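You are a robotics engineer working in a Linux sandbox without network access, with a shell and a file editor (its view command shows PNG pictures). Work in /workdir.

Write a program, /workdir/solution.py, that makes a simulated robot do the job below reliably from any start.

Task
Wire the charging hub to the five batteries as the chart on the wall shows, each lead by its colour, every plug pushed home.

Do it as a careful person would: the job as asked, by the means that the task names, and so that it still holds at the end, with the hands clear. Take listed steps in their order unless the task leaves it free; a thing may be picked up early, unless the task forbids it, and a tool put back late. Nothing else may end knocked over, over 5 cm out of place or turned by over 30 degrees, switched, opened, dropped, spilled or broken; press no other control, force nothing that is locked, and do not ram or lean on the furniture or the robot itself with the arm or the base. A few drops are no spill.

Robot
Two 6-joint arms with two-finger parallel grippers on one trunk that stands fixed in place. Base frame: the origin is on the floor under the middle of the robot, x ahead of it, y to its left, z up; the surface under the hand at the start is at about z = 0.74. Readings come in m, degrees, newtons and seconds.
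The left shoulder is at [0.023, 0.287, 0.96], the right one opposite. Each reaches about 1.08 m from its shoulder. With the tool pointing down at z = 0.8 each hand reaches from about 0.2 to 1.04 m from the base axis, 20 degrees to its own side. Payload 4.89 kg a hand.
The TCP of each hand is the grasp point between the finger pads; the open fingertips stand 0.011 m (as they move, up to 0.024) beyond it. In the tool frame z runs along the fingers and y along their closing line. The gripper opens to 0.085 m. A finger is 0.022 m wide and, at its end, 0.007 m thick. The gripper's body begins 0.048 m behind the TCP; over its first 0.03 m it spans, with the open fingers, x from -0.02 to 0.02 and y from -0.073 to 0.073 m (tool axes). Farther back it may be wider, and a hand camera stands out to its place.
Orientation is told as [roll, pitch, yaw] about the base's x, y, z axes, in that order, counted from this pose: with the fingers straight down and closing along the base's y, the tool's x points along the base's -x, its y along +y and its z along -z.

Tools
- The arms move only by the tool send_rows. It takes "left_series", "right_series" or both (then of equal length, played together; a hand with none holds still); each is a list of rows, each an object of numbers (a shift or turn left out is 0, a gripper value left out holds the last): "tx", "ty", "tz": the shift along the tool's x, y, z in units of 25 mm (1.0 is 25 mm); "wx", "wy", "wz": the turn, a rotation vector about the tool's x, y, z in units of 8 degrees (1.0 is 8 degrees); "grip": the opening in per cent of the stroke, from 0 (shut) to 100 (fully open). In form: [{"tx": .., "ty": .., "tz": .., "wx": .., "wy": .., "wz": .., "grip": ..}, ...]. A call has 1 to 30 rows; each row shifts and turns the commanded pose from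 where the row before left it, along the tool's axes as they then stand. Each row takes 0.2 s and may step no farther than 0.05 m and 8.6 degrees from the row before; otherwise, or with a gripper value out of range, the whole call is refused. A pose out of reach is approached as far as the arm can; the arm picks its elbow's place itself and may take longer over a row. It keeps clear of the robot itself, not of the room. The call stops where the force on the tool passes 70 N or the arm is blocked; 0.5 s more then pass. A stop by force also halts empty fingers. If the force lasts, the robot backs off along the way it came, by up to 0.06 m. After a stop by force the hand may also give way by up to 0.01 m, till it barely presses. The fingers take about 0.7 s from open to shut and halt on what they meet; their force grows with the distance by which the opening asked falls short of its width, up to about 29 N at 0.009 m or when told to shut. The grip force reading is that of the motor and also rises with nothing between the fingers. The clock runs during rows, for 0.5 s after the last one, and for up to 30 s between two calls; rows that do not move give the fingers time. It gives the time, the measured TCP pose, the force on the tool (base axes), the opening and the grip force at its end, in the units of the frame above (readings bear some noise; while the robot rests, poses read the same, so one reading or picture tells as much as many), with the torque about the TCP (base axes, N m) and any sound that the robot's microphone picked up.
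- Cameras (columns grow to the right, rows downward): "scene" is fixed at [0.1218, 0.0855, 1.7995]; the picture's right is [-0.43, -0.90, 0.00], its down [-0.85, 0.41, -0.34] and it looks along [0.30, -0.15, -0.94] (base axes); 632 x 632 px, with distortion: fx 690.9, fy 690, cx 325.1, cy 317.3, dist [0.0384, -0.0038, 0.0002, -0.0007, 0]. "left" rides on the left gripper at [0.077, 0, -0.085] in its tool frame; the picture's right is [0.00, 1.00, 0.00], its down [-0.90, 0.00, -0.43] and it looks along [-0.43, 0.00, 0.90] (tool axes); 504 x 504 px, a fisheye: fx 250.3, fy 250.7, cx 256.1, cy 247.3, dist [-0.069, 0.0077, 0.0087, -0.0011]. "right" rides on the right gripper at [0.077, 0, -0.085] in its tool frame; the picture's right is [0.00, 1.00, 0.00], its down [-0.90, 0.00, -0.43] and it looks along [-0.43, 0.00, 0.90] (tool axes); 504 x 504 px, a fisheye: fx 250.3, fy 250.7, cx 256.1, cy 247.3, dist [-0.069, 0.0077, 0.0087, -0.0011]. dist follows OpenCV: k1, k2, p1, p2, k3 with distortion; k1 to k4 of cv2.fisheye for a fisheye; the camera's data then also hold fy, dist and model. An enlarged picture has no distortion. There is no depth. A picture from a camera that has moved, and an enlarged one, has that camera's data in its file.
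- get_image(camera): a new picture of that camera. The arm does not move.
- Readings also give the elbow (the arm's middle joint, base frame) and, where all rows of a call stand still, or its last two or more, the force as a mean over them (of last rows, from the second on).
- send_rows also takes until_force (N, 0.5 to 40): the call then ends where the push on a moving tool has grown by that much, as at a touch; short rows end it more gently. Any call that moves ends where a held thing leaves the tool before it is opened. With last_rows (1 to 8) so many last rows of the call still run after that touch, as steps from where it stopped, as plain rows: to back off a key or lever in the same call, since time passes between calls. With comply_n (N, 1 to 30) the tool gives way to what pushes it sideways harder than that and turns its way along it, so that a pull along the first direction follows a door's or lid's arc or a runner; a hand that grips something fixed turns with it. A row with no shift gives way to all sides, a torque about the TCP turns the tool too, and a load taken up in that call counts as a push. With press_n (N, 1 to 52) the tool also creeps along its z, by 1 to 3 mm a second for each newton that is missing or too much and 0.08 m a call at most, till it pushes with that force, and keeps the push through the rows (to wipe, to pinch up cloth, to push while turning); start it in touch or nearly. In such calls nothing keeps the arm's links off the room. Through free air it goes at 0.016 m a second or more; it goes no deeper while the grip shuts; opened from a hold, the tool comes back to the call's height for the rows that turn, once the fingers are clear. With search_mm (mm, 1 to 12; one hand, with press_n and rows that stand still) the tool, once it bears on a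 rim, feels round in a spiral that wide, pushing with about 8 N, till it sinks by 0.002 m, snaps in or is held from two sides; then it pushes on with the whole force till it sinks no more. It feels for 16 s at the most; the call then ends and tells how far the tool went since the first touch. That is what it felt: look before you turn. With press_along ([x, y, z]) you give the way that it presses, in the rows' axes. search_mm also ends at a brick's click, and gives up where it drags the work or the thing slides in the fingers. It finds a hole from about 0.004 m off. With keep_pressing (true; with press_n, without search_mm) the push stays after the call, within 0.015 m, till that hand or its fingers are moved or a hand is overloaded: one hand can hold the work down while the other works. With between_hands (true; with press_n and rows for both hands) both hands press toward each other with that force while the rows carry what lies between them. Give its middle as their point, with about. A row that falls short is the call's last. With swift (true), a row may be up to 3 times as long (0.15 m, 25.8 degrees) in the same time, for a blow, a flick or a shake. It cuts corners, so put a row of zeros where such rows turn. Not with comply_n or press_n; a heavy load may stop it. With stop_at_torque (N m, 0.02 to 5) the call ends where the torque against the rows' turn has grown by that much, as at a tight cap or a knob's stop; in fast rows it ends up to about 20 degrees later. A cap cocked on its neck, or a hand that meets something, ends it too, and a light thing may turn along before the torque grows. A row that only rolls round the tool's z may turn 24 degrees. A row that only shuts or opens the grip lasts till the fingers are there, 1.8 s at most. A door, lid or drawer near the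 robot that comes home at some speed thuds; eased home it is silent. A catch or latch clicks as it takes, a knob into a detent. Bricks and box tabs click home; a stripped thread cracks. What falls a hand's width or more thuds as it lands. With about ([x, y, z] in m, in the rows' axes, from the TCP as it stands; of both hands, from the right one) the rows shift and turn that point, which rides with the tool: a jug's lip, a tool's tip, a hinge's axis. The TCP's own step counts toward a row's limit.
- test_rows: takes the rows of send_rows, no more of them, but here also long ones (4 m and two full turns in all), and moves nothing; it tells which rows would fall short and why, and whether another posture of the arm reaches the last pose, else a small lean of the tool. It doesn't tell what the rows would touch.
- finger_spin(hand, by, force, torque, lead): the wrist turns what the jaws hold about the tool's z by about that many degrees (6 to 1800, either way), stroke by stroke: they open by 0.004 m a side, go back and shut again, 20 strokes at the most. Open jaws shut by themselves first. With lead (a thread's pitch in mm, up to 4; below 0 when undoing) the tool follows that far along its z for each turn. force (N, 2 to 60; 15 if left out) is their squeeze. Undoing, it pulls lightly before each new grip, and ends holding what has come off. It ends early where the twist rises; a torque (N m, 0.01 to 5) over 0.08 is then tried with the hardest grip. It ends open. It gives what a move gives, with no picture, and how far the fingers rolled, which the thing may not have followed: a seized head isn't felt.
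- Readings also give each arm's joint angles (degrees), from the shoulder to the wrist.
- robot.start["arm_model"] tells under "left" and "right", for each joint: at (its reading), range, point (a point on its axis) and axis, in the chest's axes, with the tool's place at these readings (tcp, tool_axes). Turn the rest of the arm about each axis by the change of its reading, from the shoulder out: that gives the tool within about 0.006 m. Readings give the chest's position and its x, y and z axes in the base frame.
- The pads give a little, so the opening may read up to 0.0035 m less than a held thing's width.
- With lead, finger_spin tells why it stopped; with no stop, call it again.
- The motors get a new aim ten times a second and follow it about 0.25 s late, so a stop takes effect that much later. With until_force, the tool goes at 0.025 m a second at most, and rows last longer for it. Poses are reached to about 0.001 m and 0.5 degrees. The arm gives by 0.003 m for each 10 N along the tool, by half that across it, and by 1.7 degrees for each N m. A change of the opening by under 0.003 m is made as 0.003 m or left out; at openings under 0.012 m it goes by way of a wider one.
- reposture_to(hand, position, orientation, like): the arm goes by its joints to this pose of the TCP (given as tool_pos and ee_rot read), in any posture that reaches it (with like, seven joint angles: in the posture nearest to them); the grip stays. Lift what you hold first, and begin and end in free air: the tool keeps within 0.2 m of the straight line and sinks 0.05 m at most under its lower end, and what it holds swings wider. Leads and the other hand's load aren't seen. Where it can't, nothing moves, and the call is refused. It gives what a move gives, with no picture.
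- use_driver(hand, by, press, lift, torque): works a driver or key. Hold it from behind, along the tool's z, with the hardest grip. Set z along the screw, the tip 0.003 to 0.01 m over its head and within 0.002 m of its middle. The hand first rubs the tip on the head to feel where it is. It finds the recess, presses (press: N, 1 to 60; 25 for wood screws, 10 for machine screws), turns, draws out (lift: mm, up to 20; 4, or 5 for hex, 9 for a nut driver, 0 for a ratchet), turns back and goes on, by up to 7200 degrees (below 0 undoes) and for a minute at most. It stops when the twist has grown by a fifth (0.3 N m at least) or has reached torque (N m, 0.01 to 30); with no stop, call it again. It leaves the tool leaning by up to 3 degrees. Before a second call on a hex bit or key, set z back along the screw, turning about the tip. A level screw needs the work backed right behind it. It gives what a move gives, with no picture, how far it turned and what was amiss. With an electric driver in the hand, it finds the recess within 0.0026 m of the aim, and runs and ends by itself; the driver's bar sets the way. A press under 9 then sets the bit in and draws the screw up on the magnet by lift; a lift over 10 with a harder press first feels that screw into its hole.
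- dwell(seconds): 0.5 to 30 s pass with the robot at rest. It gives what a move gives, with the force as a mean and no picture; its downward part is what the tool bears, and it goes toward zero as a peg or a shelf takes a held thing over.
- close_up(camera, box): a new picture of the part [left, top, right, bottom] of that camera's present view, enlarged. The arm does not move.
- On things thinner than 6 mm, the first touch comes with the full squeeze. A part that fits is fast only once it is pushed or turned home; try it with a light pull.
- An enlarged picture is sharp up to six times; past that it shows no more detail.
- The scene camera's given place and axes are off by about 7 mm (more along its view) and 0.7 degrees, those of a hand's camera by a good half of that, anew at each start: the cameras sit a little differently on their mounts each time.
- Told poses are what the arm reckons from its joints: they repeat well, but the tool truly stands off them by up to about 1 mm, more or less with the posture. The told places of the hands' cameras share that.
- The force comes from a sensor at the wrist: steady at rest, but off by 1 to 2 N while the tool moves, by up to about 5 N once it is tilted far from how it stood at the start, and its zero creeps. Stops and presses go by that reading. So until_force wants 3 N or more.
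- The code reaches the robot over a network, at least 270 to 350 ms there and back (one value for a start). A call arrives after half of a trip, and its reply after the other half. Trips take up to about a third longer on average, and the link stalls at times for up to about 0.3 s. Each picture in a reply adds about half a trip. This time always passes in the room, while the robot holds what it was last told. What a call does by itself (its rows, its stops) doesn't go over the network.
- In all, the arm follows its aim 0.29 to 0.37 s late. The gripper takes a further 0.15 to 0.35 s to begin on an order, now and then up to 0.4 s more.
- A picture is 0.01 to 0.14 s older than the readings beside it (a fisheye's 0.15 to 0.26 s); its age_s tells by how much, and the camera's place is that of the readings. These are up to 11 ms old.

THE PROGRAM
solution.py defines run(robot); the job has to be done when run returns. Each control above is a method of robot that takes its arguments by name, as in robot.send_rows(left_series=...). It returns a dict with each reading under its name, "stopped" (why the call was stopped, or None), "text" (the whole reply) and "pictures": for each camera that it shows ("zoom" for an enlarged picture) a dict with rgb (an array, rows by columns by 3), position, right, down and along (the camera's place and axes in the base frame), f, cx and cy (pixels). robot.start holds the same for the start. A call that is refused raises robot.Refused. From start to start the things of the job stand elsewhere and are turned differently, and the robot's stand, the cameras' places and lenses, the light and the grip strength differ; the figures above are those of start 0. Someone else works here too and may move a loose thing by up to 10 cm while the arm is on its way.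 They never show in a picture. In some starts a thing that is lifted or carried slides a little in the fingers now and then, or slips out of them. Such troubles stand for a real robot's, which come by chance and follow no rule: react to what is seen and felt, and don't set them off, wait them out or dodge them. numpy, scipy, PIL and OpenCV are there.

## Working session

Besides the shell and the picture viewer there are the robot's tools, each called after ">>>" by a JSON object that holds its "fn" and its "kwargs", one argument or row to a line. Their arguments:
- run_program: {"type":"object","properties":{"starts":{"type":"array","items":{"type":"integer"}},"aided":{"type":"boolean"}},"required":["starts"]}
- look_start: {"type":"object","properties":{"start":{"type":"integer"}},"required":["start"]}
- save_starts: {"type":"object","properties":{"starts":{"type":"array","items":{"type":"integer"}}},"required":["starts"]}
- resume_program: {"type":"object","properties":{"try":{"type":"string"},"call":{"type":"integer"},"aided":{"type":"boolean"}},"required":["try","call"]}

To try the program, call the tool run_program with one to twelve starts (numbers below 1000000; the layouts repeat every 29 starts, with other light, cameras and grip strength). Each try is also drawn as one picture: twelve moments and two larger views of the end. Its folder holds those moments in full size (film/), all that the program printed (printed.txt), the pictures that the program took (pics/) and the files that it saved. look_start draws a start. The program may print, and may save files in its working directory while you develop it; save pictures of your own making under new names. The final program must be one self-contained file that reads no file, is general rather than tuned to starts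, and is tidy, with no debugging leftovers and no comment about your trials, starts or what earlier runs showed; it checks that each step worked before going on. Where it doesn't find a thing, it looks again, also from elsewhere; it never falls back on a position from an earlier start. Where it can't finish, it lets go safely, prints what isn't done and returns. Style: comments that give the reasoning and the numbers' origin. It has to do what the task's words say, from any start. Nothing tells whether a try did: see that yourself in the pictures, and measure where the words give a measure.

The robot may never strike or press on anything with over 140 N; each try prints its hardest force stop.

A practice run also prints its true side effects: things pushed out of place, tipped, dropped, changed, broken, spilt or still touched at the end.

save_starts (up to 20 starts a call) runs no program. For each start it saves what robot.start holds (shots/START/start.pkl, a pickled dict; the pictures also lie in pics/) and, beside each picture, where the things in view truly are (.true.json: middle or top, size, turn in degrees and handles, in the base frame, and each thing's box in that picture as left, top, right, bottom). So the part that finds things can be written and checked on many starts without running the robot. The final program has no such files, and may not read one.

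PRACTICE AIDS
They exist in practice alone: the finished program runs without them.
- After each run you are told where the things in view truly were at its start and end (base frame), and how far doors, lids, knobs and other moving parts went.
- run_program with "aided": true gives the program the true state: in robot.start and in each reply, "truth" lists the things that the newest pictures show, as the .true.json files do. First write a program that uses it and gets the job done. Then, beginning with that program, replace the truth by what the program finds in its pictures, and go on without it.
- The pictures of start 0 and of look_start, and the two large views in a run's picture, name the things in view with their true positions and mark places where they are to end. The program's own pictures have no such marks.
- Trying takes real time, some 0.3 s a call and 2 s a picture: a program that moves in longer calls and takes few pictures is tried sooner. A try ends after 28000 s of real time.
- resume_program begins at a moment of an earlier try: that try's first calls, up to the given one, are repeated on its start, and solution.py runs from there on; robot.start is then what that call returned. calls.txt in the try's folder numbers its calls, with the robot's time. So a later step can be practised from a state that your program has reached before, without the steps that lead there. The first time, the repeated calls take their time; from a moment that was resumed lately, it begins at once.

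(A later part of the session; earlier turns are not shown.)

```bash
cd /workdir && sed -n 1,420p dev/src/p4_job.py
```

```text
# --- The job -----------------------------------------------------------------
def standing_on(level, point, angles, opening):
    """The pose whose z runs through the point, with a fingertip on the level."""
    pose = Pose(point, angles)
    corners = pose.point([(i * PAD_HALF_WIDTH, j * (opening / 2 + PAD_THICKNESS), FINGERTIP)
                          for i in (-1, 1) for j in (-1, 1)])
    return pose.shifted((level - corners[:, 2].min()) / pose.axes[2, 2] * pose.axes[:, 2])


def holding(held, front, heading):
    """The pose that lays a held plug (given at ORIGIN) level, its front at a place."""
    turn = turned(heading) @ held.axes.T
    return Pose(front - turn @ held.front, angles_of(turn, heading))


def other_end(key):
    return key[0], SMALL if key[1] is WIDE else WIDE


class Job:
    def __init__(self, robot):
        self.robot = robot
        self.arms = {kind: Arm(robot, kind.hand) for kind in KINDS}
        self.bench = BENCH_GUESS
        self.ports = {}             # kind: its five ports
        self.chart = {}             # (colour, kind): port number
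        self.home = set()           # the (colour, kind) that are plugged in
        self.tries = Counter()
        self.top = None             # the latest TopView of the bench

    # Getting to know the place

    def find_ports(self):
        """Find both rows of ports and calibrate each hand's camera on its row."""
        for lookout in (None, (0.50, 0.15), (0.60, 0.25), (0.45, 0.30)):
            arms = {kind: arm for kind, arm in self.arms.items() if kind not in self.ports}
            if lookout:
                move_together({arm: [arm.command.at_height(1.0), Pose((lookout[0], arm.side * lookout[1], 1.05))]
                               for arm in self.arms.values()}, STROKE)
            rough = {kind: spot_station(arm.look() if lookout else
                                        View(self.robot.start["pictures"][arm.name], arm.mount_error), kind)
                     for kind, arm in arms.items()}
            rough = {kind: place for kind, place in rough.items() if place is not None}
            views = self.view_rows(rough, [(0.22, 0, 47, 0), (0.22, 0, 38, 0), (0.22, 0, 30, 0)], 1, 0.3)
            middles = {kind: find_port_row(seen[0], kind, rough[kind]) for kind, seen in views.items() if seen}
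            middles = {kind: place for kind, place in middles.items() if place is not None}
            # Turns about all three axes tell a shifted camera from shifted ports,
            # two distances tell a shifted camera from a turned one.
            sights = [(0.20, 35, 45, 0), (0.17, 0, 30, 0), (0.20, -35, 45, 0), (0.20, 0, 38, -22),
                      (0.27, 0, 42, 0), (0.20, 0, 38, 22), (0.18, 0, 42, 0), (0.19, -35, 33, 0),
                      (0.19, 35, 33, 0), (0.26, 0, 30, 0), (0.19, 0, 30, 22), (0.19, 0, 30, -22)]
            for kind, seen in self.view_rows(middles, sights, 6, 0.01).items():
                result = adjust_ports(seen, kind, middles[kind])
                if result:
                    self.ports[kind], self.arms[kind].mount_error = result
            if len(self.ports) == 2:
                self.middle = np.mean([ports[2] for ports in self.ports.values()], axis=0)
                self.bench = self.middle[2] - PORT_HEIGHT
                return
        raise GiveUp("the ports of hub and batteries were not found")

    def view_rows(self, middles, sights, count, border):
        """Pictures of each row from the first few sights that its arm has room for."""
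        poses, views = {}, {kind: [] for kind in middles}
        for kind, middle in middles.items():
            candidates = (looking_at(middle, *sight) for sight in sights)
            poses[kind] = [pose for pose in candidates if self.arms[kind].has_room(pose)][:count]
        for number in range(max(map(len, poses.values()), default=0)):
            kinds = [kind for kind in poses if number < len(poses[kind])]
            move_together({self.arms[kind]: [poses[kind][number]] for kind in kinds}, STROKE)
            for kind in kinds:
                arm = self.arms[kind]
                views[kind].append(arm.look() if border > 0.1 else arm.zoom(middles[kind], 2 * kind.pitch + border))
        return views

    def lookout(self, kind, back=0.07, out=0.12, height=0.23):
        """Where an arm waits, and sees its half of the bench from."""
        x, y, _ = self.ports[kind][2]
        return Pose((x - back, y + self.arms[kind].side * out, self.bench + height))

    def withdraw(self, opening=None, **place):
        """Lift both hands clear and take them to their lookouts."""
        paths = {}
        for kind, arm in self.arms.items():
            goal = self.lookout(kind, **place)
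            if arm.command.gap(goal) > 0.01 or opening:
                paths[arm] = [self.raised(arm.command), goal]
        if paths:
            move_together(paths, opening)

    def raised(self, pose):
        return pose.at_height(max(pose.position[2], self.bench + TRAVEL_HEIGHT))

    def learn_colours(self):
        """Take the bench's colour as each camera sees it."""
        self.withdraw()
        for kind, arm in self.arms.items():
            patch = self.ports[kind][2] - 0.12 * X - PORT_HEIGHT * Z
            tint = chroma(arm.look().rectify(patch, -Y, -X, (0.4, 0.2), 0.004))
            arm.bench_chroma = np.median(tint.real) + 1j * np.median(tint.imag)

    def find_chart(self):
        """Read the chart, which hangs on the wall behind hub and batteries."""
        arm = self.arms[WIDE if self.middle[1] > 0 else SMALL]
        for side, up, distance in ((0.0, 0.2, 0.38), (0.0, 0.25, 0.46), (-0.1, 0.2, 0.38), (0.1, 0.2, 0.38)):
            centre = self.middle + (0.16, side, up)
            pose = looking_at(centre, distance, 0, 45)
            self.make_room(arm, pose)
            arm.move(pose, opening=STROKE)
            self.chart = read_chart(arm.zoom(centre, 0.24), arm.bench_chroma, centre)
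            if self.chart:
                return
        raise GiveUp("the chart could not be read")

    def port(self, key):
        return self.ports[key[1]][self.chart[key]]

    def port_heading(self, kind):
        row = self.ports[kind][0] - self.ports[kind][4]
        return np.degrees(np.arctan2(-row[0], row[1]))

    def survey(self, **place):
        """The plugs that lie loose on the bench."""
        self.withdraw(**place)
        sources = [(arm.look(), arm.bench_chroma) for arm in self.arms.values()]
        level = self.bench + 0.006      # between the tops of cords and of plugs
        self.top = TopView(sources, (self.middle[0] - 0.11, self.middle[1], level), (1.26, 0.4), 0.0015)
        loose = []
        for colour in COLOURS:
            wanted = [kind for kind in KINDS if (colour, kind) not in self.home]
            plugs = self.top.plugs(colour) if wanted else []
            for kind, (view, _) in zip(KINDS, sources):
                if kind not in wanted:      # a plug in its port shows too, shifted by its height
                    shows_at = view.onto_plane(self.port((colour, kind)) - 0.015 * X, Z, level)
                    plugs = [plug for plug in plugs if np.linalg.norm(plug.middle - shows_at) > 0.02]
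            plugs = plugs[:len(wanted)]
            if len(plugs) == len(wanted):
                plugs.sort(key=lambda plug: (plug.kind is SMALL, -plug.front[1]))
                plugs = [replace(plug, kind=kind) for plug, kind in zip(plugs, wanted)]
            loose += [self.laid_flat(plug) for plug in plugs]
        return loose

    def laid_flat(self, plug):
        return replace(plug, front=np.append(plug.front[:2], self.bench + BODY_THICKNESS / 2))

    # Planning

    def clearance(self, pose, opening):
        """How far the gripper stays from hub, batteries and plugs in their ports."""
        boxes = []
        for kind, ports in self.ports.items():
            length, depth, height = kind.box
            x, y, _ = ports[2]
            boxes.append((x, x + depth, y - length / 2, y + length / 2, height))
            if kind is SMALL:       # the batteries stand in a low tray
                boxes.append((x - 0.005, x + depth, y - length / 2 - 0.012, y + length / 2 + 0.012, 0.012))
        for key in self.home:
            x, y, _ = self.port(key)
            boxes.append((x - 0.045, x, y - 0.009, y + 0.009, PORT_HEIGHT + BODY_THICKNESS / 2))
        x, y, z = pose.point(gripper_points(opening)).T
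        return min(np.max([x0 - x, x - x1, y0 - y, y - y1, z - self.bench - top], axis=0).min()
                   for x0, x1, y0, y1, top in boxes)

    def fitting_poses(self, arms, point, heading, slants, opening):
        """(arm, pose) for each (tilt, lean) that takes the fingers down round a point."""
        yaw = (heading + 180) % 360 - 180
        yaws = [yaw] if abs(yaw) < 120 else [yaw, yaw - 360 * np.sign(yaw)]
        for tilt, lean in slants:
            # A leaning pad grips with its rear corner, so it stands farther forward.
            place = point + 0.0002 * lean * turned(yaw)[:, 0]
            poses = [standing_on(self.bench, place, (y, tilt, lean), opening) for y in yaws]
            if self.clearance(poses[0], opening) > 0.0025:
                yield from ((arm, pose) for arm in arms for pose in poses if arm.has_room(pose))

    def grips(self, plug, top):
        """The ways to pick a plug up, the best first.

        Tilting the hand clears hub and batteries, tilting or leaning it keeps
        the wrist off the shoulder.  But a tilt lifts one finger: past max_tilt,
        or with the other one standing on a cord, it squeezes the plug out.
        """
        blocked, cord_at_left, cord_at_right = top.crowding(plug)
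        if blocked:
            return []
        signs = [sign for sign, busy in ((1, cord_at_right), (-1, cord_at_left)) if not busy]
        slants = [(0, 0), *((sign * share * plug.kind.max_tilt, 0) for share in (0.55, 1) for sign in signs)]
        if not (cord_at_left or cord_at_right):
            slants += [(tilt, lean) for lean in (14, 27) for tilt in (0, 8, -8)]
        arms = self.arms[plug.kind], self.arms[other_end(plug.key)[1]]
        return [grip for arm in arms for grip in self.fitting_poses(
            [arm], plug.ahead(-GRIP_PLACE), plug.heading, slants, plug.kind.width + 2 * GRIP_PLAY)]

    def distance_to_face(self, plug):
        """From the plug to the nearer of hub and batteries, if it lies before one."""
        return min([ports[2][0] - plug.middle[0] for kind, ports in self.ports.items()
                    if abs(plug.middle[1] - ports[2][1]) < kind.box[0] / 2 + 0.035], default=1.0)

    def urgency(self, plug, loose):
        """Which plug to do next: easy ones, and none that would bury another."""
        def buries(upper, lower):
            ahead, aside, _ = self.port(upper.key) - lower.ahead(-GRIP_PLACE)
            return (upper is not lower and abs(aside) < 0.04) * np.interp(ahead, (0.08, 0.2), (1.0, 0.0))

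        grips = self.grips(plug, self.top)
        if grips:
            ease = -0.04 * np.abs(grips[0][1].angles[1:]).sum() - 3 * (grips[0][0] is not self.arms[plug.kind])
        else:
            ease = -2.0 if self.distance_to_face(plug) < 0.065 else -5.0
        return (ease - 8 * sum(buries(plug, other) for other in loose) * bool(grips)
                + 2 * sum(buries(other, plug) for other in loose)
                + 1.5 * (other_end(plug.key) in self.home)
                + 8 * (plug.middle[0] - self.middle[0]) - 0.7 * self.tries[plug.key])

    def free_places(self, plug):
        """Places on the bench where the plug would be easy to grip, the best first."""
        x, y = np.meshgrid(self.middle[0] - np.arange(0.085, 0.21, 0.015),
                           self.middle[1] + np.arange(-0.42, 0.42, 0.015))
        places = np.column_stack([x.ravel(), y.ravel(), np.full(x.size, plug.front[2])])
        clutter = cv2.GaussianBlur(self.top.foreign(plug.colour), (0, 0), 0.014 / self.top.resolution)
        columns, rows = self.top.pixels(places).round().astype(int).T
        costs = 3 * clutter[rows, columns] + np.linalg.norm(places - plug.middle, axis=1)
        anchor = self.anchor(plug.key)
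        return [place for place in places[np.argsort(costs)]
                if self.arms[plug.kind].has_room(Pose(place - 0.02 * X))
                and (anchor is None or 0.2 < np.linalg.norm(place - anchor) < CORD_LENGTH - 0.06)]

    def anchor(self, key):
        """Where the cord is fixed, if the lead's other end is plugged in."""
        if other_end(key) in self.home:
            return self.port(other_end(key)) - (BODY_LENGTH + SLEEVE_LENGTH) * X
        return None

    # Moving

    def make_room(self, arm, pose):
        """Send the other hand outward if this one is to come near it."""
        other = next(other for other in self.arms.values() if other is not arm)
        lack = 0.34 - other.side * (other.command.position[1] - pose.position[1])
        if lack > 0.02:
            other.shift(lack * other.side * Y)

    def go_over(self, arm, pose, opening):
        """Take an empty hand to travel height over a pose, if it can go down there."""
        self.make_room(arm, pose)
        path = self.raised(arm.command), self.raised(pose)
        return arm.can_reach(*path, pose) and arm.move(*path, opening=opening)

    def touch_down(self, arm, pose):
        """Go down to a pose by feel; gives how far above it the fingers met something."""
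        down = pose.axes[:, 2]
        if not arm.move(self.raised(pose), pose.shifted(-0.03 * down), pose.shifted(-0.016 * down)):
            return np.inf
        arm.move(pose.shifted(0.004 * down), step=0.0015, until_force=TOUCH)
        return arm.pose.position[2] - pose.position[2]

    def let_go(self, arm, width):
        """Open just enough, so as not to touch a neighbour, and leave upward."""
        arm.grip(width + 0.007)
        clear = arm.command.shifted(-0.02 * arm.command.axes[:, 2])
        arm.move(clear, self.raised(clear))

    def examine(self, arm, plug):
        """The plug as an enlarged picture shows it, with that picture from above."""
        view = arm.zoom(plug.middle, 0.045)
        top = TopView([(view, arm.bench_chroma)], plug.middle + 0.002 * Z, (0.12, 0.12), 0.001)
        near = min(top.plugs(plug.colour), default=None,
                   key=lambda seen: np.linalg.norm(seen.front - plug.front))
        if near is None:
            return None, top
        seen, share = max((fit_plug(view, arm.bench_chroma, self.laid_flat(replace(near, kind=kind)), LYING)
                           for kind in KINDS), key=lambda fit: fit[1])
        return (seen if share > 0.45 else None), top

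    def pick_up(self, plug):
        """Grip and lift a plug: (arm, the plug as held at ORIGIN), or None."""
        arm, top = None, self.top
        for _ in range(3):
            opening = plug.kind.width + 2 * GRIP_PLAY
            for next_arm, pose in self.grips(plug, top)[:4]:
                if next_arm is arm and arm.command.gap(self.raised(pose)) < 0.03 and arm.can_reach(self.raised(pose), pose):
                    return self.close_on(arm, plug, pose)
                if arm not in (None, next_arm):
                    self.withdraw()
                if self.go_over(next_arm, pose, opening):
                    arm = next_arm
                    break
            else:
                return None
            plug, top = self.examine(arm, plug)
            if plug is None:
                return None
            self.home.discard(plug.key)
        return None

    def close_on(self, arm, plug, pose):
        width, opening = plug.kind.width, plug.kind.width + 2 * GRIP_PLAY
        upright = not pose.angles[1:].any()
        if abs(arm.opening - opening) > 0.002:
            arm.grip(opening)
        height = self.touch_down(arm, pose)
        if height < (0.0055 if upright else 0.002):     # upright fingers may stand on a cord
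            arm.grip(0.0)
            if upright and height < 0.003 and arm.opening > width + 0.0018:
                arm.grip(opening)                       # a cord is caught too: grip above it
                arm.move(pose.shifted(0.0045 * Z))
                arm.grip(0.0)
            if abs(arm.opening - width) < 0.0018:
                held = plug.carried(Pose(arm.pose.position, pose.angles), ORIGIN)
                rise = width / 2 * np.sin(np.radians(abs(pose.angles[1])))
                # The pads centre the plug and turn it square to them.
                held = replace(held, front=held.front * (1, 0, 1) + rise * Z,
                               axes=turned(0, 0, angles_of(held.axes)[2]))
                # Backing off slackens the cord and draws the blade from under others.
                clear = arm.command.shifted(-0.02 * pose.axes[:, 2] - 0.015 * plug.axes[:, 0])
                if self.clearance(clear, width) < 0.002:
                    clear = arm.command.shifted(-0.02 * pose.axes[:, 2])
                arm.move(clear, self.raised(clear))
                return arm, held
        self.let_go(arm, max(width, arm.opening) if arm.opening > opening - 0.002 else width)
        return None

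    def carry(self, arm, held, goal):
        """Take a held plug over the top to a pose; true if it is still held there."""
        self.make_room(arm, goal)
        path = [self.raised(arm.command), self.raised(goal), goal]
        if not arm.can_reach(*path):
            return False
        anchor = self.anchor(held.key)
        if anchor is not None and np.linalg.norm(goal.position - anchor) > 0.7 * CORD_LENGTH:
            # Little slack is left: go the last part by feel, in case the cord is caught.
            steps = arm.steps(path[:2])
            near_end = next(pose for pose in steps if np.linalg.norm(pose.position - path[1].position) < 0.1)
            arrived = arm.move(path[0], near_end) and arm.move(path[1], until_force=12) and arm.move(goal, until_force=12)
        else:
            arrived = arm.move(*path)
        return arrived and self.holds(arm, held)

    @staticmethod
    def holds(arm, held):
        return abs(arm.opening - held.kind.width) < 0.003

    def put_down(self, arm, held, plug):
        """Lay a held plug on a free place near where it lay, or else back there."""
        for middle in [*self.free_places(plug)[:3], plug.middle]:
            pose = holding(held, middle + BODY_LENGTH / 2 * plug.axes[:, 0], plug.heading)
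            if not self.holds(arm, held):
                break
            if self.clearance(pose, STROKE / 3) > 0.002 and self.carry(arm, held, pose.shifted(0.016 * Z)):
                arm.shift(-0.02 * Z, step=0.0015, until_force=TOUCH)
                break
        self.let_go(arm, held.kind.width)

    def drag_out(self, plug):
        """Draw a plug that lies too near the ports outward under the fingertips.

        The pads grip its top better than the bench grips its underside.  Turned
        this way the hand is narrow enough to come within 20 mm of the ports.
        """
        opening, distance = 0.006, self.distance_to_face(plug)
        level = self.bench + BODY_THICKNESS
        for along in (0.0, -0.008, 0.008):
            point = plug.middle + along * plug.axes[:, 0] + min(0.003, distance - 0.0205) * X
            pose = standing_on(level, point, (0, 0, 0), opening)
            arm = self.arms[WIDE if point[1] > self.middle[1] else SMALL]
            if self.clearance(pose, opening) > 0.002 and self.go_over(arm, pose, opening):
                on_plug = -0.0025 < self.touch_down(arm, pose) < 0.006
                if on_plug:     # 2.5 mm more press with about 8 N; a sixth of the way is lost by slip
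                    pressed = arm.command.shifted(-0.0025 * Z)
                    arm.move(pressed, pressed.shifted(-1.15 * (0.072 - distance) * X), step=0.004)
                arm.move(self.raised(arm.command))
                return True
        return False

    def tow(self, plug):
        """Pull a plug to a free place by its cord."""
        opening, foreign = 0.018, self.top.foreign(plug.colour)
        places, tests = self.free_places(plug), 0
        arms = sorted(self.arms.values(), key=lambda arm: -arm.side * (plug.middle[1] - self.middle[1]))
        for length, point, heading in self.top.trace_cord(plug)[2::2]:
            if self.top.cut_out(foreign, point, heading, (0.03, 0.038)).mean() > 0.01:
                continue
            point = np.append(point[:2], self.bench + CORD_RADIUS)
            for arm, pose in self.fitting_poses(arms[:1], point, heading, [(0, 0), (6, 0), (-6, 0)], opening):
                for place in places:
                    # The plug trails behind the fingers, so they go on past its new place.
                    way = place - plug.middle
                    turn = (np.degrees(np.arctan2(-way[1], -way[0])) - heading + 180) % 360 - 180
                    if abs(turn) > 65 or np.linalg.norm(way) < 0.035:
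                        continue
                    beyond = place + np.linalg.norm(point - plug.middle) * unit(way)
                    end = standing_on(self.bench + 0.008, beyond, (pose.angles[0] + turn, 0, 0), opening)
                    if arm.has_room(end) and self.clearance(end, opening) > 0.005 and beyond[0] < self.middle[0] - 0.05:
                        break
                else:
                    continue
                tests += 1
                path = [pose.shifted(0.02 * Z), end.shifted(0.015 * Z), end]
                self.make_room(arm, end)
                if arm.can_reach(self.raised(pose), *path) and self.go_over(arm, pose, opening):
                    if self.touch_down(arm, pose) < 0.002:
                        arm.grip(0.0)
                        if arm.opening < 0.006:
                            arm.move(*path, step=0.015)
                    self.let_go(arm, opening - 0.007)
                    return True
                if tests > 5:
                    return False
        return False

    # Plugging in

    def measure_hold(self, arm, held, view, face_x=None):
        """How the plug sits in the fingers now, for it may have slid; or None."""
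        seen, share = fit_plug(view, arm.bench_chroma, held.carried(ORIGIN, arm.pose), HELD, face_x)
        return seen.carried(arm.pose, ORIGIN) if share > 0.4 else None

    def plug_in(self, arm, held):
        """Push a held plug home in its port and let go; false if it stays in the hand."""
        kind, port, heading = held.kind, self.port(held.key), self.port_heading(held.kind)
        ahead, left, _ = turned(heading).T
```

```bash
cd /workdir && sed -n 420,520p dev/src/p4_job.py; cat dev/build.sh dev/dbg0.py dev/dbg.py dev/off.py dev/mont.py
```

```text
        ahead, left, _ = turned(heading).T

        def pose_at(tip):
            return holding(held, tip - kind.blade * ahead, heading)

        # From here the camera sees plug and port in one picture, so that its own
        # errors drop out.  A leaning hand must hold the plug lower for that.
        drop = 0.00015 * abs(angles_of(held.axes)[2])
        if not self.carry(arm, held, pose_at(port - 0.012 * ahead - drop * Z)):
            return False
        view = arm.zoom(held.carried(ORIGIN, arm.pose).ahead(-0.012), 0.032)
        held = self.measure_hold(arm, held, view)
        seen_port = find_port(view, kind, port, 0.004, margin=0.001)
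        port = port if seen_port is None else seen_port
        if held is None or self.clearance(pose_at(port + kind.blade * ahead), kind.width) < 0.0005:
            return False
        for aside, up in ((0, 0), (0, 0), (0, 0.0018), (0, -0.0018), (0.0012, 0), (-0.0012, 0)):
            aim = port + aside * left + up * Z
            arm.move(pose_at(aim - 0.007 * ahead))
            for gap in (0.0045, 0.002):     # the arm misses by up to 1 mm; mend that on the way in
                arm.shift(aim - gap * ahead - held.carried(ORIGIN, arm.pose).tip)
            if not self.holds(arm, held):
                return False
            if self.push_home(arm, held, port, ahead):
                self.let_go(arm, kind.width)
                self.home.add(held.key)
                return True
            view = arm.zoom(held.carried(ORIGIN, arm.pose).ahead(-0.012), 0.032)
            held = self.measure_hold(arm, held, view, port[0] + 0.0005) or held
            arm.shift(-0.012 * ahead, step=0.004)
        return False

    def push_home(self, arm, held, port, ahead):
        def depth():
            return (held.carried(ORIGIN, arm.pose).tip - port) @ ahead

        for force in (TOUCH, 12, 28):
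            arm.shift((held.kind.blade + 0.006 - depth()) * ahead, step=0.0008, until_force=force)
            if arm.heard_snap:
                return True
            if force == 12 and depth() < 0.0015:
                return False
        return depth() > held.kind.blade - 0.001

    def inspect(self):
        """Look at every plug in its port; those that are not home no longer count."""
        for kind, arm in self.arms.items():
            keys = [key for key in self.home if key[1] is kind]
            self.withdraw()
            arm.move(looking_at(self.ports[kind][2], 0.2, 0, 28), opening=STROKE)
            for key in keys:
                plug = Plug(*key, self.port(key), turned(self.port_heading(kind)))
                seen, share = fit_plug(arm.zoom(plug.middle, 0.035), arm.bench_chroma, plug, PLUGGED)
                if share < 0.35:
                    self.home.discard(key)

    def work_on(self, plug):
        """One step for this plug: plug it in, or make it easier to take."""
        self.tries[plug.key] += 1
        grip = self.pick_up(plug)
        if grip:
            if not self.plug_in(*grip):
                self.put_down(*grip, plug)
        elif not self.grips(plug, self.top) or self.tries[plug.key] % 2 == 0:
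            self.withdraw()
            if not (self.distance_to_face(plug) < 0.065 and self.drag_out(plug)):
                self.tow(plug)

    def wire(self):
        self.find_ports()
        self.learn_colours()
        self.find_chart()
        for _ in range(MAX_STEPS):
            if len(self.home) == len(self.chart):
                self.inspect()
                if len(self.home) == len(self.chart):
                    return
            loose = self.survey() or self.survey(back=0.02, out=0.02, height=0.32)
            if not loose:
                return
            self.work_on(max(loose, key=lambda plug: self.urgency(plug, loose)))


def run(robot):
    job = Job(robot)
    job.wire()
    job.withdraw(STROKE)
    for key in job.chart.keys() - job.home:
        print(f"Not done: the {key[0]} lead's {key[1].name} plug is not in {key[1].labels[job.chart[key]]}.")
#!/bin/bash
# build.sh [extra files]: solution.py = the parts (+ debugging or experiment files)
cd /workdir; cat dev/src/p*.py "$@" > solution.py; python -m py_compile solution.py


# ======================= DEBUG (development only) =======================
import pickle as _pk, time as _time
np.set_printoptions(precision=4,suppress=True,linewidth=220)
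_N=[0]; _T0=_time.time(); _TRUTH={}
def keep(tag,view,**kw):
    _N[0]+=1; name=f'v{_N[0]:03d}_{tag}'
    _pk.dump(dict(picture=view.picture,truth=dict(_TRUTH),**kw),open(name+'.pkl','wb'))
    cv2.imwrite(name+'.jpg',view.rgb[...,::-1]); return name
class Spy:
    def __init__(s,robot): s.r=robot; s.start=robot.start; s.Refused=robot.Refused; s.n=0; s.t=0; s.last=None
    def __getattr__(s,name):
        f=getattr(s.r,name)
        def g(**kw):
            r=f(**kw); s.n+=1; s.t=r.get('t',s.t); s.last=r
            if r.get('truth') is not None and name in('get_image','close_up'):
                _TRUTH.clear(); _TRUTH.update({t['name']:t for t in r['truth']})
            if r.get('stopped') and 'changed by as much' not in r['stopped']: print(f'   [call {s.n} t {s.t}] STOPPED',r['stopped'])
            h=[l for l in r.get('text','').split('\n') if l.startswith('heard')]
            if h: print(f'   [call {s.n} t {s.t}]',h)
            return r
        return g

def _fmt(v):
    if isinstance(v,Plug): return f'<{v.colour} {v.kind.name} {np.round(v.middle*1000,1)} a{np.round(angles_of(v.axes),1)}>'
    if isinstance(v,Pose): return f'<{np.round(v.position*1000,1)} {np.round(v.angles,1)}>'
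    if isinstance(v,Arm): return v.name
    if isinstance(v,Kind): return v.name
    if isinstance(v,(View,TopView)): return '_'
    if isinstance(v,(tuple,list)): return '('+', '.join(map(_fmt,v))+')'
    if isinstance(v,(float,np.floating)): return f'{v:.4f}'
    return str(v)
_D=[0]; _J=[None]
def _say(*a): print(f'{_J[0].robot.n:4d} {_J[0].robot.t:6.1f} '+'  '*_D[0]+' '.join(map(_fmt,a)))
def _trace(cls,name,before=True,extra=None):
    f=getattr(cls,name)
    def g(self,*a,**k):
        if before: _say(name,*a)
        _D[0]+=1
        try: r=f(self,*a,**k)
        finally: _D[0]-=1
        _say(name,'->',r,*(extra(self,a,r) if extra else ())); return r
    setattr(cls,name,g)
def _true(p):
    t=_TRUTH.get(f'{p.colour} {p.kind.name} plug')
    if not t: return ()
    return ('err',np.round(((p.tip+p.tail)/2-t['centre'])*1000,1),'true yaw',(t['yaw']+270)%360-180,'tilt',t['tilt'],t['foot_top_z'])
_tag=['']
_zoom,_look=Arm.zoom,Arm.look
def _z(self,p,r):
    v=_zoom(self,p,r); v.name=keep(_sys._getframe(1).f_code.co_name,v,err=self.mount_error,chroma=self.bench_chroma,pose=(self.pose.position,self.pose.angles),point=p); return v
def _l(self):
    v=_look(self); j=_J[0]; v.name=keep('look_'+self.name,v,err=self.mount_error,chroma=self.bench_chroma,ports={k.name:p for k,p in j.ports.items()},home=[(c,k.name) for c,k in j.home]); return v
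import sys as _sys
Arm.zoom,Arm.look=_z,_l
_fit=fit_plug
def fit_plug(view,chroma,guess,spread,face_x=None):
    p,s=_fit(view,chroma,guess,spread,face_x)
    if s>0.35 or spread is not LYING:
        _say('fit',view.name,p,round(s,2),'moved',np.round((p.front-guess.front)@guess.axes*1000,1),*_true(p))
        im=view.rgb.copy()
        for q in plug_solids(p.kind)[:2]: cv2.polylines(im,[cv2.convexHull((view.project(p.front+q@p.axes.T)*16).astype(np.int32))],True,(255,255,255),1,cv2.LINE_AA,4)
        if s>getattr(view,'best',-1):
            view.best=s; cv2.imwrite(view.name+'.jpg',im[...,::-1])
            d=_pk.load(open(view.name+'.pkl','rb')); d['guess']=(guess.colour,guess.kind.name,guess.front,guess.axes); d['face_x']=face_x; _pk.dump(d,open(view.name+'.pkl','wb'))
    return p,s
_fp=find_port
def find_port(view,kind,guess,reach,margin=0.003):
    r=_fp(view,kind,guess,reach,margin)
    if margin<0.003: _say('port',None if r is None else np.round((r-guess)*1000,2))
    return r
_mv=Arm.move
def _m(self,*path,**k):
    r=_mv(self,*path,**k); who=_sys._getframe(1).f_code.co_name
    if who=='shift': who=_sys._getframe(2).f_code.co_name
    if who=='grip': _say('grip',k['opening'],'->',self.opening,_J[0].robot.last.get(self.name+'_grip_force'))
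    elif who in('push_home','plug_in'):
        L=_sys._getframe(2 if _sys._getframe(1).f_code.co_name=='shift' else 1).f_locals
        _say(' ',k.get('until_force',''),r,'tip',np.round((L['held'].carried(ORIGIN,self.pose).tip-L['port'])*1000,1),np.round(self.pose.angles,1),'F',self.force,self.opening)
    elif not r and 'until_force' not in k: _say('MOVE FAILED',who,self,self.pose,path[-1],self.force)
    return r
Arm.move=_m
_cr=Arm.can_reach
def _c(self,*p):
    r=_cr(self,*p)
    if not r: _say('NO REACH',self,p[-1],[v[:150] for k,v in _J[0].robot.last.items() if 'fall short' in k])
    return r
Arm.can_reach=_c
for _n in('work_on','put_down','drag_out','tow','plug_in','inspect'): _trace(Job,_n)
_trace(Job,'touch_down',False,lambda s,a,r:(a[0],a[1]))
_trace(Job,'find_ports',False,lambda s,a,r:([p[[0,4]].ravel() for p in s.ports.values()],[x.mount_error for x in s.arms.values()]))
_trace(Job,'find_chart',False,lambda s,a,r:(''.join(f'{c[0]}{k.labels[n]} ' for (c,k),n in sorted(s.chart.items())),))
_sv=Job.survey
def _s(self,**k):
    r=_sv(self,**k)
    _say('survey',f'v{_N[0]:03d} real {_time.time()-_T0:.0f}',' '.join(f'{p.colour[0]}{p.kind.name[0].upper()}({(p.middle[0]-self.middle[0])*1000:.0f},{p.middle[1]*1000:.0f},{p.heading:.0f}){self.urgency(p,r):.1f}' for p in r),'' if len(r)+len(self.home)==10 else 'MISSING')
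    return r
Job.survey=_s
_run=run
def run(robot):
    robot=Spy(robot); init=Job.__init__
    def i(self,r): init(self,r); _J[0]=self
    Job.__init__=i
    import io,contextlib
    log=open('log.txt','w'); real=_sys.stdout
    try:
        with contextlib.redirect_stdout(log): _run(robot)
    finally:
        log.close(); T=open('log.txt').read(); j=_J[0]
        print('home',len(j.home),'steps',sum(j.tries.values()),'drags',T.count('drag_out <'),'tows',T.count('tow <'),'putdowns',T.count('put_down ->'),'snaps',T.count('heard: snap'),'failedmoves',T.count('MOVE FAILED'),'real',round(_time.time()-_T0))
        for l in T.split('\n'):
            if l.startswith('Not done') or 'STOPPED' in l: print(l[:170])
import glob,pickle,time,sys
for f in sorted(glob.glob('/workdir/dev/src/p*.py')): exec(open(f).read())
np.set_printoptions(precision=4,suppress=True,linewidth=220)
KN={k.name:k for k in KINDS}
def L(f): return pickle.load(open(f,'rb'))
def draw(view,plug,im=None,col=(255,255,255)):
    im=view.rgb.copy() if im is None else im
    for s in plug_solids(plug.kind)[:2]:
        cv2.polylines(im,[cv2.convexHull((view.project(plug.front+s@plug.axes.T)*16).astype(np.int32))],True,col,1,cv2.LINE_AA,4)
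    return im
def sheet(ims,cols,out,S=None):
    if S: ims=[cv2.resize(i,(S,int(S*i.shape[0]/i.shape[1])),interpolation=cv2.INTER_AREA) for i in ims]
    ims=list(ims)
    while len(ims)%cols: ims.append(ims[0]*0)
    cv2.imwrite(out,np.vstack([np.hstack(ims[i:i+cols]) for i in range(0,len(ims),cols)])[...,::-1])
import sys,cv2,numpy as np
out=sys.argv[1]; cols=int(sys.argv[2]); fs=sys.argv[3:]
ims=[cv2.imread(f) for f in fs]
S=504
def fit(i,f):
    k=S/max(i.shape[:2]); i=cv2.resize(i,None,fx=k,fy=k,interpolation=cv2.INTER_AREA if k<1 else cv2.INTER_CUBIC)
    o=np.zeros((S,S,3),np.uint8); o[:i.shape[0],:i.shape[1]]=i[:S,:S]
    cv2.putText(o,f.split('/')[-1][:-4],(3,14),0,0.5,(0,255,255),1); return o
ims=[fit(i,f) for i,f in zip(ims,fs)]
while len(ims)%cols: ims.append(np.zeros_like(ims[0]))
cv2.imwrite(out,np.vstack([np.hstack(ims[i:i+cols]) for i in range(0,len(ims),cols)]))
```

```bash
cd /workdir && wc runs/011_start0/log.txt; grep -n -E "plug_in|push_home|measure_hold|work_on|inspect|tow|drag|put_down|pick_up" runs/011_start0/log.txt | cut -c1-200 | head -150
```

```text
  230  3367 20348 runs/011_start0/log.txt
4:  30   32.4 work_on <green wide [345.2 121.3 744.1] a[96.  0. -0.]>
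9:  38   49.8   plug_in left <green wide [  6.3   0.  -20.8] a[ 0.   0.  -0.1]>
10:  41   54.4     fit v021_plug_in <green wide [455.5  58.3 775.8] a[0.6 0.1 1.3]> 0.9100 moved [0.3 0.9 0. ] err [ 1.   0.3 -1.2] true yaw 1.0000 tilt 90 (0.7730, 0.7820)
20:  49   71.7   plug_in -> True
21:  49   71.7 work_on -> None
23:  52   73.8 work_on <yellow wide [414.9 190.5 744.1] a[99.  0. -0.]>
28:  60   90.8   plug_in left <yellow wide [  5.8   0.  -20.8] a[ 0.   0.  -0.6]>
29:  63   95.6     fit v025_plug_in <yellow wide [455.6  97.1 775.5] a[0.7 0.2 0.8]> 0.8000 moved [ 0.2  1.2 -0.3] err [ 1.1  1.1 -1.5] true yaw 1.0000 tilt 90 (0.7720, 0.7810)
39:  71  112.2   plug_in -> True
40:  71  112.2 work_on -> None
42:  74  114.1 work_on <yellow small [ 425.9 -344.7  744.1] a[-93.   0.  -0.]>
46:  82  131.7   plug_in right <yellow small [  5.3   0.  -21. ] a[0.  0.  0.2]>
47:  87  140.8     fit v029_plug_in <yellow small [ 460.1 -326.4  774. ] a[-0.2 -0.1  0.9]> 0.8500 moved [ 2.1  0.3 -1. ] err [ 2.1  0.6 -3. ] true yaw 0.0000 tilt 90 (0.7720, 0.7810)
55:  94  152.9     fit v030_plug_in <yellow small [ 471.4 -327.6  777.2] a[ 0.1 -0.4 -0.6]> 0.8800 moved [-1.8 -0.1  2.1] err [ 0.4  0.4 -0.8] true yaw 0.0000 tilt 89 (0.7730, 0.7830)
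65: 103  170.3   plug_in -> True
66: 103  170.3 work_on -> None
68: 106  172.0 work_on <green small [ 399.  -415.6  744.1] a[-84.   0.  -0.]>
72: 114  188.2   plug_in right <green small [  5.8   0.  -21. ] a[0.  0.  0.2]>
73: 117  192.7     fit v034_plug_in <green small [ 459.4 -158.8  773.5] a[-0.4 -0.4  1. ]> 0.8200 moved [ 1.5 -0.2 -1. ] err [ 1.4  0.2 -1.6] true yaw -1.0000 tilt 90 (0.7710, 0.7800)
83: 125  208.8   plug_in -> True
84: 125  208.8 work_on -> None
86: 128  210.9 work_on <red small [ 437.4 -236.4  744.1] a[-84.   0.  -0.]>
90: 136  227.2   plug_in right <red small [  5.3   0.  -21.7] a[0.  0.  0.4]>
91: 139  231.6     fit v038_plug_in <red small [ 459.8 -214.5  774.2] a[-0.5 -0.7 -0.5]> 0.8000 moved [ 1.2  0.2 -1.4] err [ 0.8  0.5 -1.8] true yaw -1.0000 tilt 90 (0.7700, 0.7810)
101: 147  247.4   plug_in -> True
102: 147  247.4 work_on -> None
104: 150  249.3 work_on <red wide [387.2 254.9 744.1] a[96.  0. -0.]>
109: 158  265.4   plug_in left <red wide [  6.    0.  -20.5] a[ 0.   0.  -0.5]>
110: 163  275.1     fit v042_plug_in <red wide [455.6 172.6 775.9] a[ 0.8 -0.1  1.6]> 0.9000 moved [ 0.1  1.1 -0. ] err [ 1.1  0.6 -1.1] true yaw 1.0000 tilt 90 (0.7730, 0.7820)
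120: 171  291.9   plug_in -> True
121: 171  291.9 work_on -> None
123: 174  293.6 work_on <blue wide [298.2 128.2 744.1] a[90.  0. -0.]>
128: 182  308.8   plug_in left <blue wide [  6.1   0.  -24.2] a[ 0.   0.  -0.3]>
129: 185  313.2     fit v046_plug_in <blue wide [455.9 135.  775.7] a[ 0.2 -0.1  1.5]> 0.7900 moved [ 0.2  1.  -0.2] err [ 1.4  1.  -1.3] true yaw 0.0000 tilt 90 (0.7730, 0.7820)
139: 193  329.7   plug_in -> True
140: 193  329.7 work_on -> None
142: 196  331.6 work_on <blue small [ 298.6 -313.9  744.1] a[-87.   0.  -0.]>
146: 204  347.4   plug_in right <blue small [  5.6   0.  -21.8] a[0.  0.  0.8]>
147: 208  353.0     fit v050_plug_in <blue small [ 460.7 -103.5  775.4] a[-1.   0.5 -1.6]> 0.7900 moved [ 0.7 -0.3 -1.2] err [ 0.7 -0.5 -0.6] true yaw -1.0000 tilt 89 (0.7710, 0.7820)
157: 216  368.9   plug_in -> True
158: 216  368.9 work_on -> None
160: 219  371.2 work_on <orange wide [325.5 352.1 744.1] a[87.  0. -0.]>
165: 227  386.7   plug_in left <orange wide [  5.9   0.  -20.8] a[0.  0.  0.3]>
166: 230  391.2     fit v054_plug_in <orange wide [456.   20.8 775.3] a[ 0.8 -1.1  0.2]> 0.9000 moved [-0.5  1.1 -1. ] err [ 0.5  0.8 -1.7] true yaw 0.0000 tilt 90 (0.7710, 0.7820)
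176: 238  408.2   plug_in -> True
177: 238  408.2 work_on -> None
179: 241  410.6 work_on <orange small [ 263.  -172.8  744.1] a[-93.   0.  -0.]>
180: 244  416.5 work_on -> None
182: 247  422.2 work_on <orange small [ 263.  -172.8  744.1] a[-93.   0.  -0.]>
184: 251  433.3   tow <orange small [ 263.  -172.8  744.1] a[-93.   0.  -0.]>
188: 260  451.6   tow -> True
189: 260  451.6 work_on -> None
191: 263  457.1 work_on <orange small [ 307.1 -166.1  744.1] a[-135.    0.   -0.]>
193: 266  464.2 work_on -> None
195: 269  470.7 work_on <orange small [ 307.3 -166.8  744.1] a[-135.    0.   -0.]>
196: 273  484.2   tow <orange small [ 307.3 -166.8  744.1] a[-135.    0.   -0.]>
200: 283  504.0   tow -> True
201: 283  504.0 work_on -> None
203: 286  507.3 work_on <orange small [287.  -92.9 744.1] a[-75.   0.  -0.]>
207: 295  523.1   plug_in right <orange small [  5.1   0.  -24.1] a[ 0.   0.  -6.6]>
208: 298  527.2     fit v070_plug_in <orange small [ 459.7 -270.7  773.1] a[-0.3 -0.2  1.1]> 0.8500 moved [ 1.3  0.4 -0.2] err [ 2.7  0.3 -2.9] true yaw -1.0000 tilt 90 (0.7710, 0.7810)
217: 306  543.0   plug_in -> True
218: 306  543.0 work_on -> None
219: 306  543.0 inspect
220: 309  547.0   fit v071_inspect <yellow wide [477.3  95.6 776.1] a[ 0.3 -0.   0.2]> 0.9000 moved [ 0.5 -0.1  0.1] err [0.8 0.6 0.1] true yaw 0.0000 tilt 90 (0.7710, 0.7810)
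221: 310  547.0   fit v072_inspect <blue wide [481.4 134.  776. ] a[-0.2  0.1  0.1]> 0.7300 moved [ 4.7  0.2 -0. ] err [4.9 1.  0. ] true yaw 1.0000 tilt 90 (0.7710, 0.7810)
222: 311  547.0   fit v073_inspect <red wide [477.5 171.8 776.1] a[-0.5  0.1  0.4]> 0.8800 moved [ 0.9 -0.1  0.2] err [1.  0.8 0.1] true yaw 0.0000 tilt 89 (0.7710, 0.7810)
223: 312  547.0   fit v074_inspect <green wide [477.5  57.7 776.1] a[ 0.7 -0.1  0.3]> 0.8900 moved [0.8 0.2 0.2] err [1.  0.7 0.1] true yaw 1.0000 tilt 90 (0.7710, 0.7810)
224: 313  547.0   fit v075_inspect <orange wide [477.5  19.3 776. ] a[ 0.6 -0.  -0. ]> 0.8600 moved [ 0.7 -0.3 -0. ] err [ 1.   0.3 -1. ] true yaw 0.0000 tilt 88 (0.7710, 0.7820)
225: 316  554.8   fit v076_inspect <green small [ 477.7 -158.1  775.2] a[-0.9  0.2  0.1]> 0.8500 moved [ 0.6  0.8 -0. ] err [ 0.7 -0.1 -0.8] true yaw -1.0000 tilt 91 (0.7710, 0.7810)
226: 317  554.8   fit v077_inspect <orange small [ 474.1 -267.4  775.1] a[-10.    0.    0.1]> 0.8600 moved [-2.8  1.1 -0.1] err [ 0.1 -0.1  0.1] true yaw -10.0000 tilt 91 (0.7700, 0.7810)
227: 318  554.8   fit v078_inspect <yellow small [ 477.2 -327.1  775.1] a[-0.5  0.  -0. ]> 0.8300 moved [ 0.8 -0.  -0.1] err [ 0.2 -0.1 -0.9] true yaw 0.0000 tilt 90 (0.7710, 0.7810)
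228: 319  554.8   fit v079_inspect <blue small [ 478.2 -102.9  775.2] a[-0.  -0.   0.2]> 0.8400 moved [0.8 0.3 0. ] err [ 1.2  0.1 -0.8] true yaw 0.0000 tilt 90 (0.7710, 0.7810)
229: 320  554.8   fit v080_inspect <red small [ 477.6 -214.3  775.2] a[-0.8 -0.1 -0. ]> 0.8800 moved [ 0.7  0.7 -0.1] err [ 0.6  0.8 -0.8] true yaw -1.0000 tilt 89 (0.7710, 0.7820)
230: 320  554.8 inspect -> None
```

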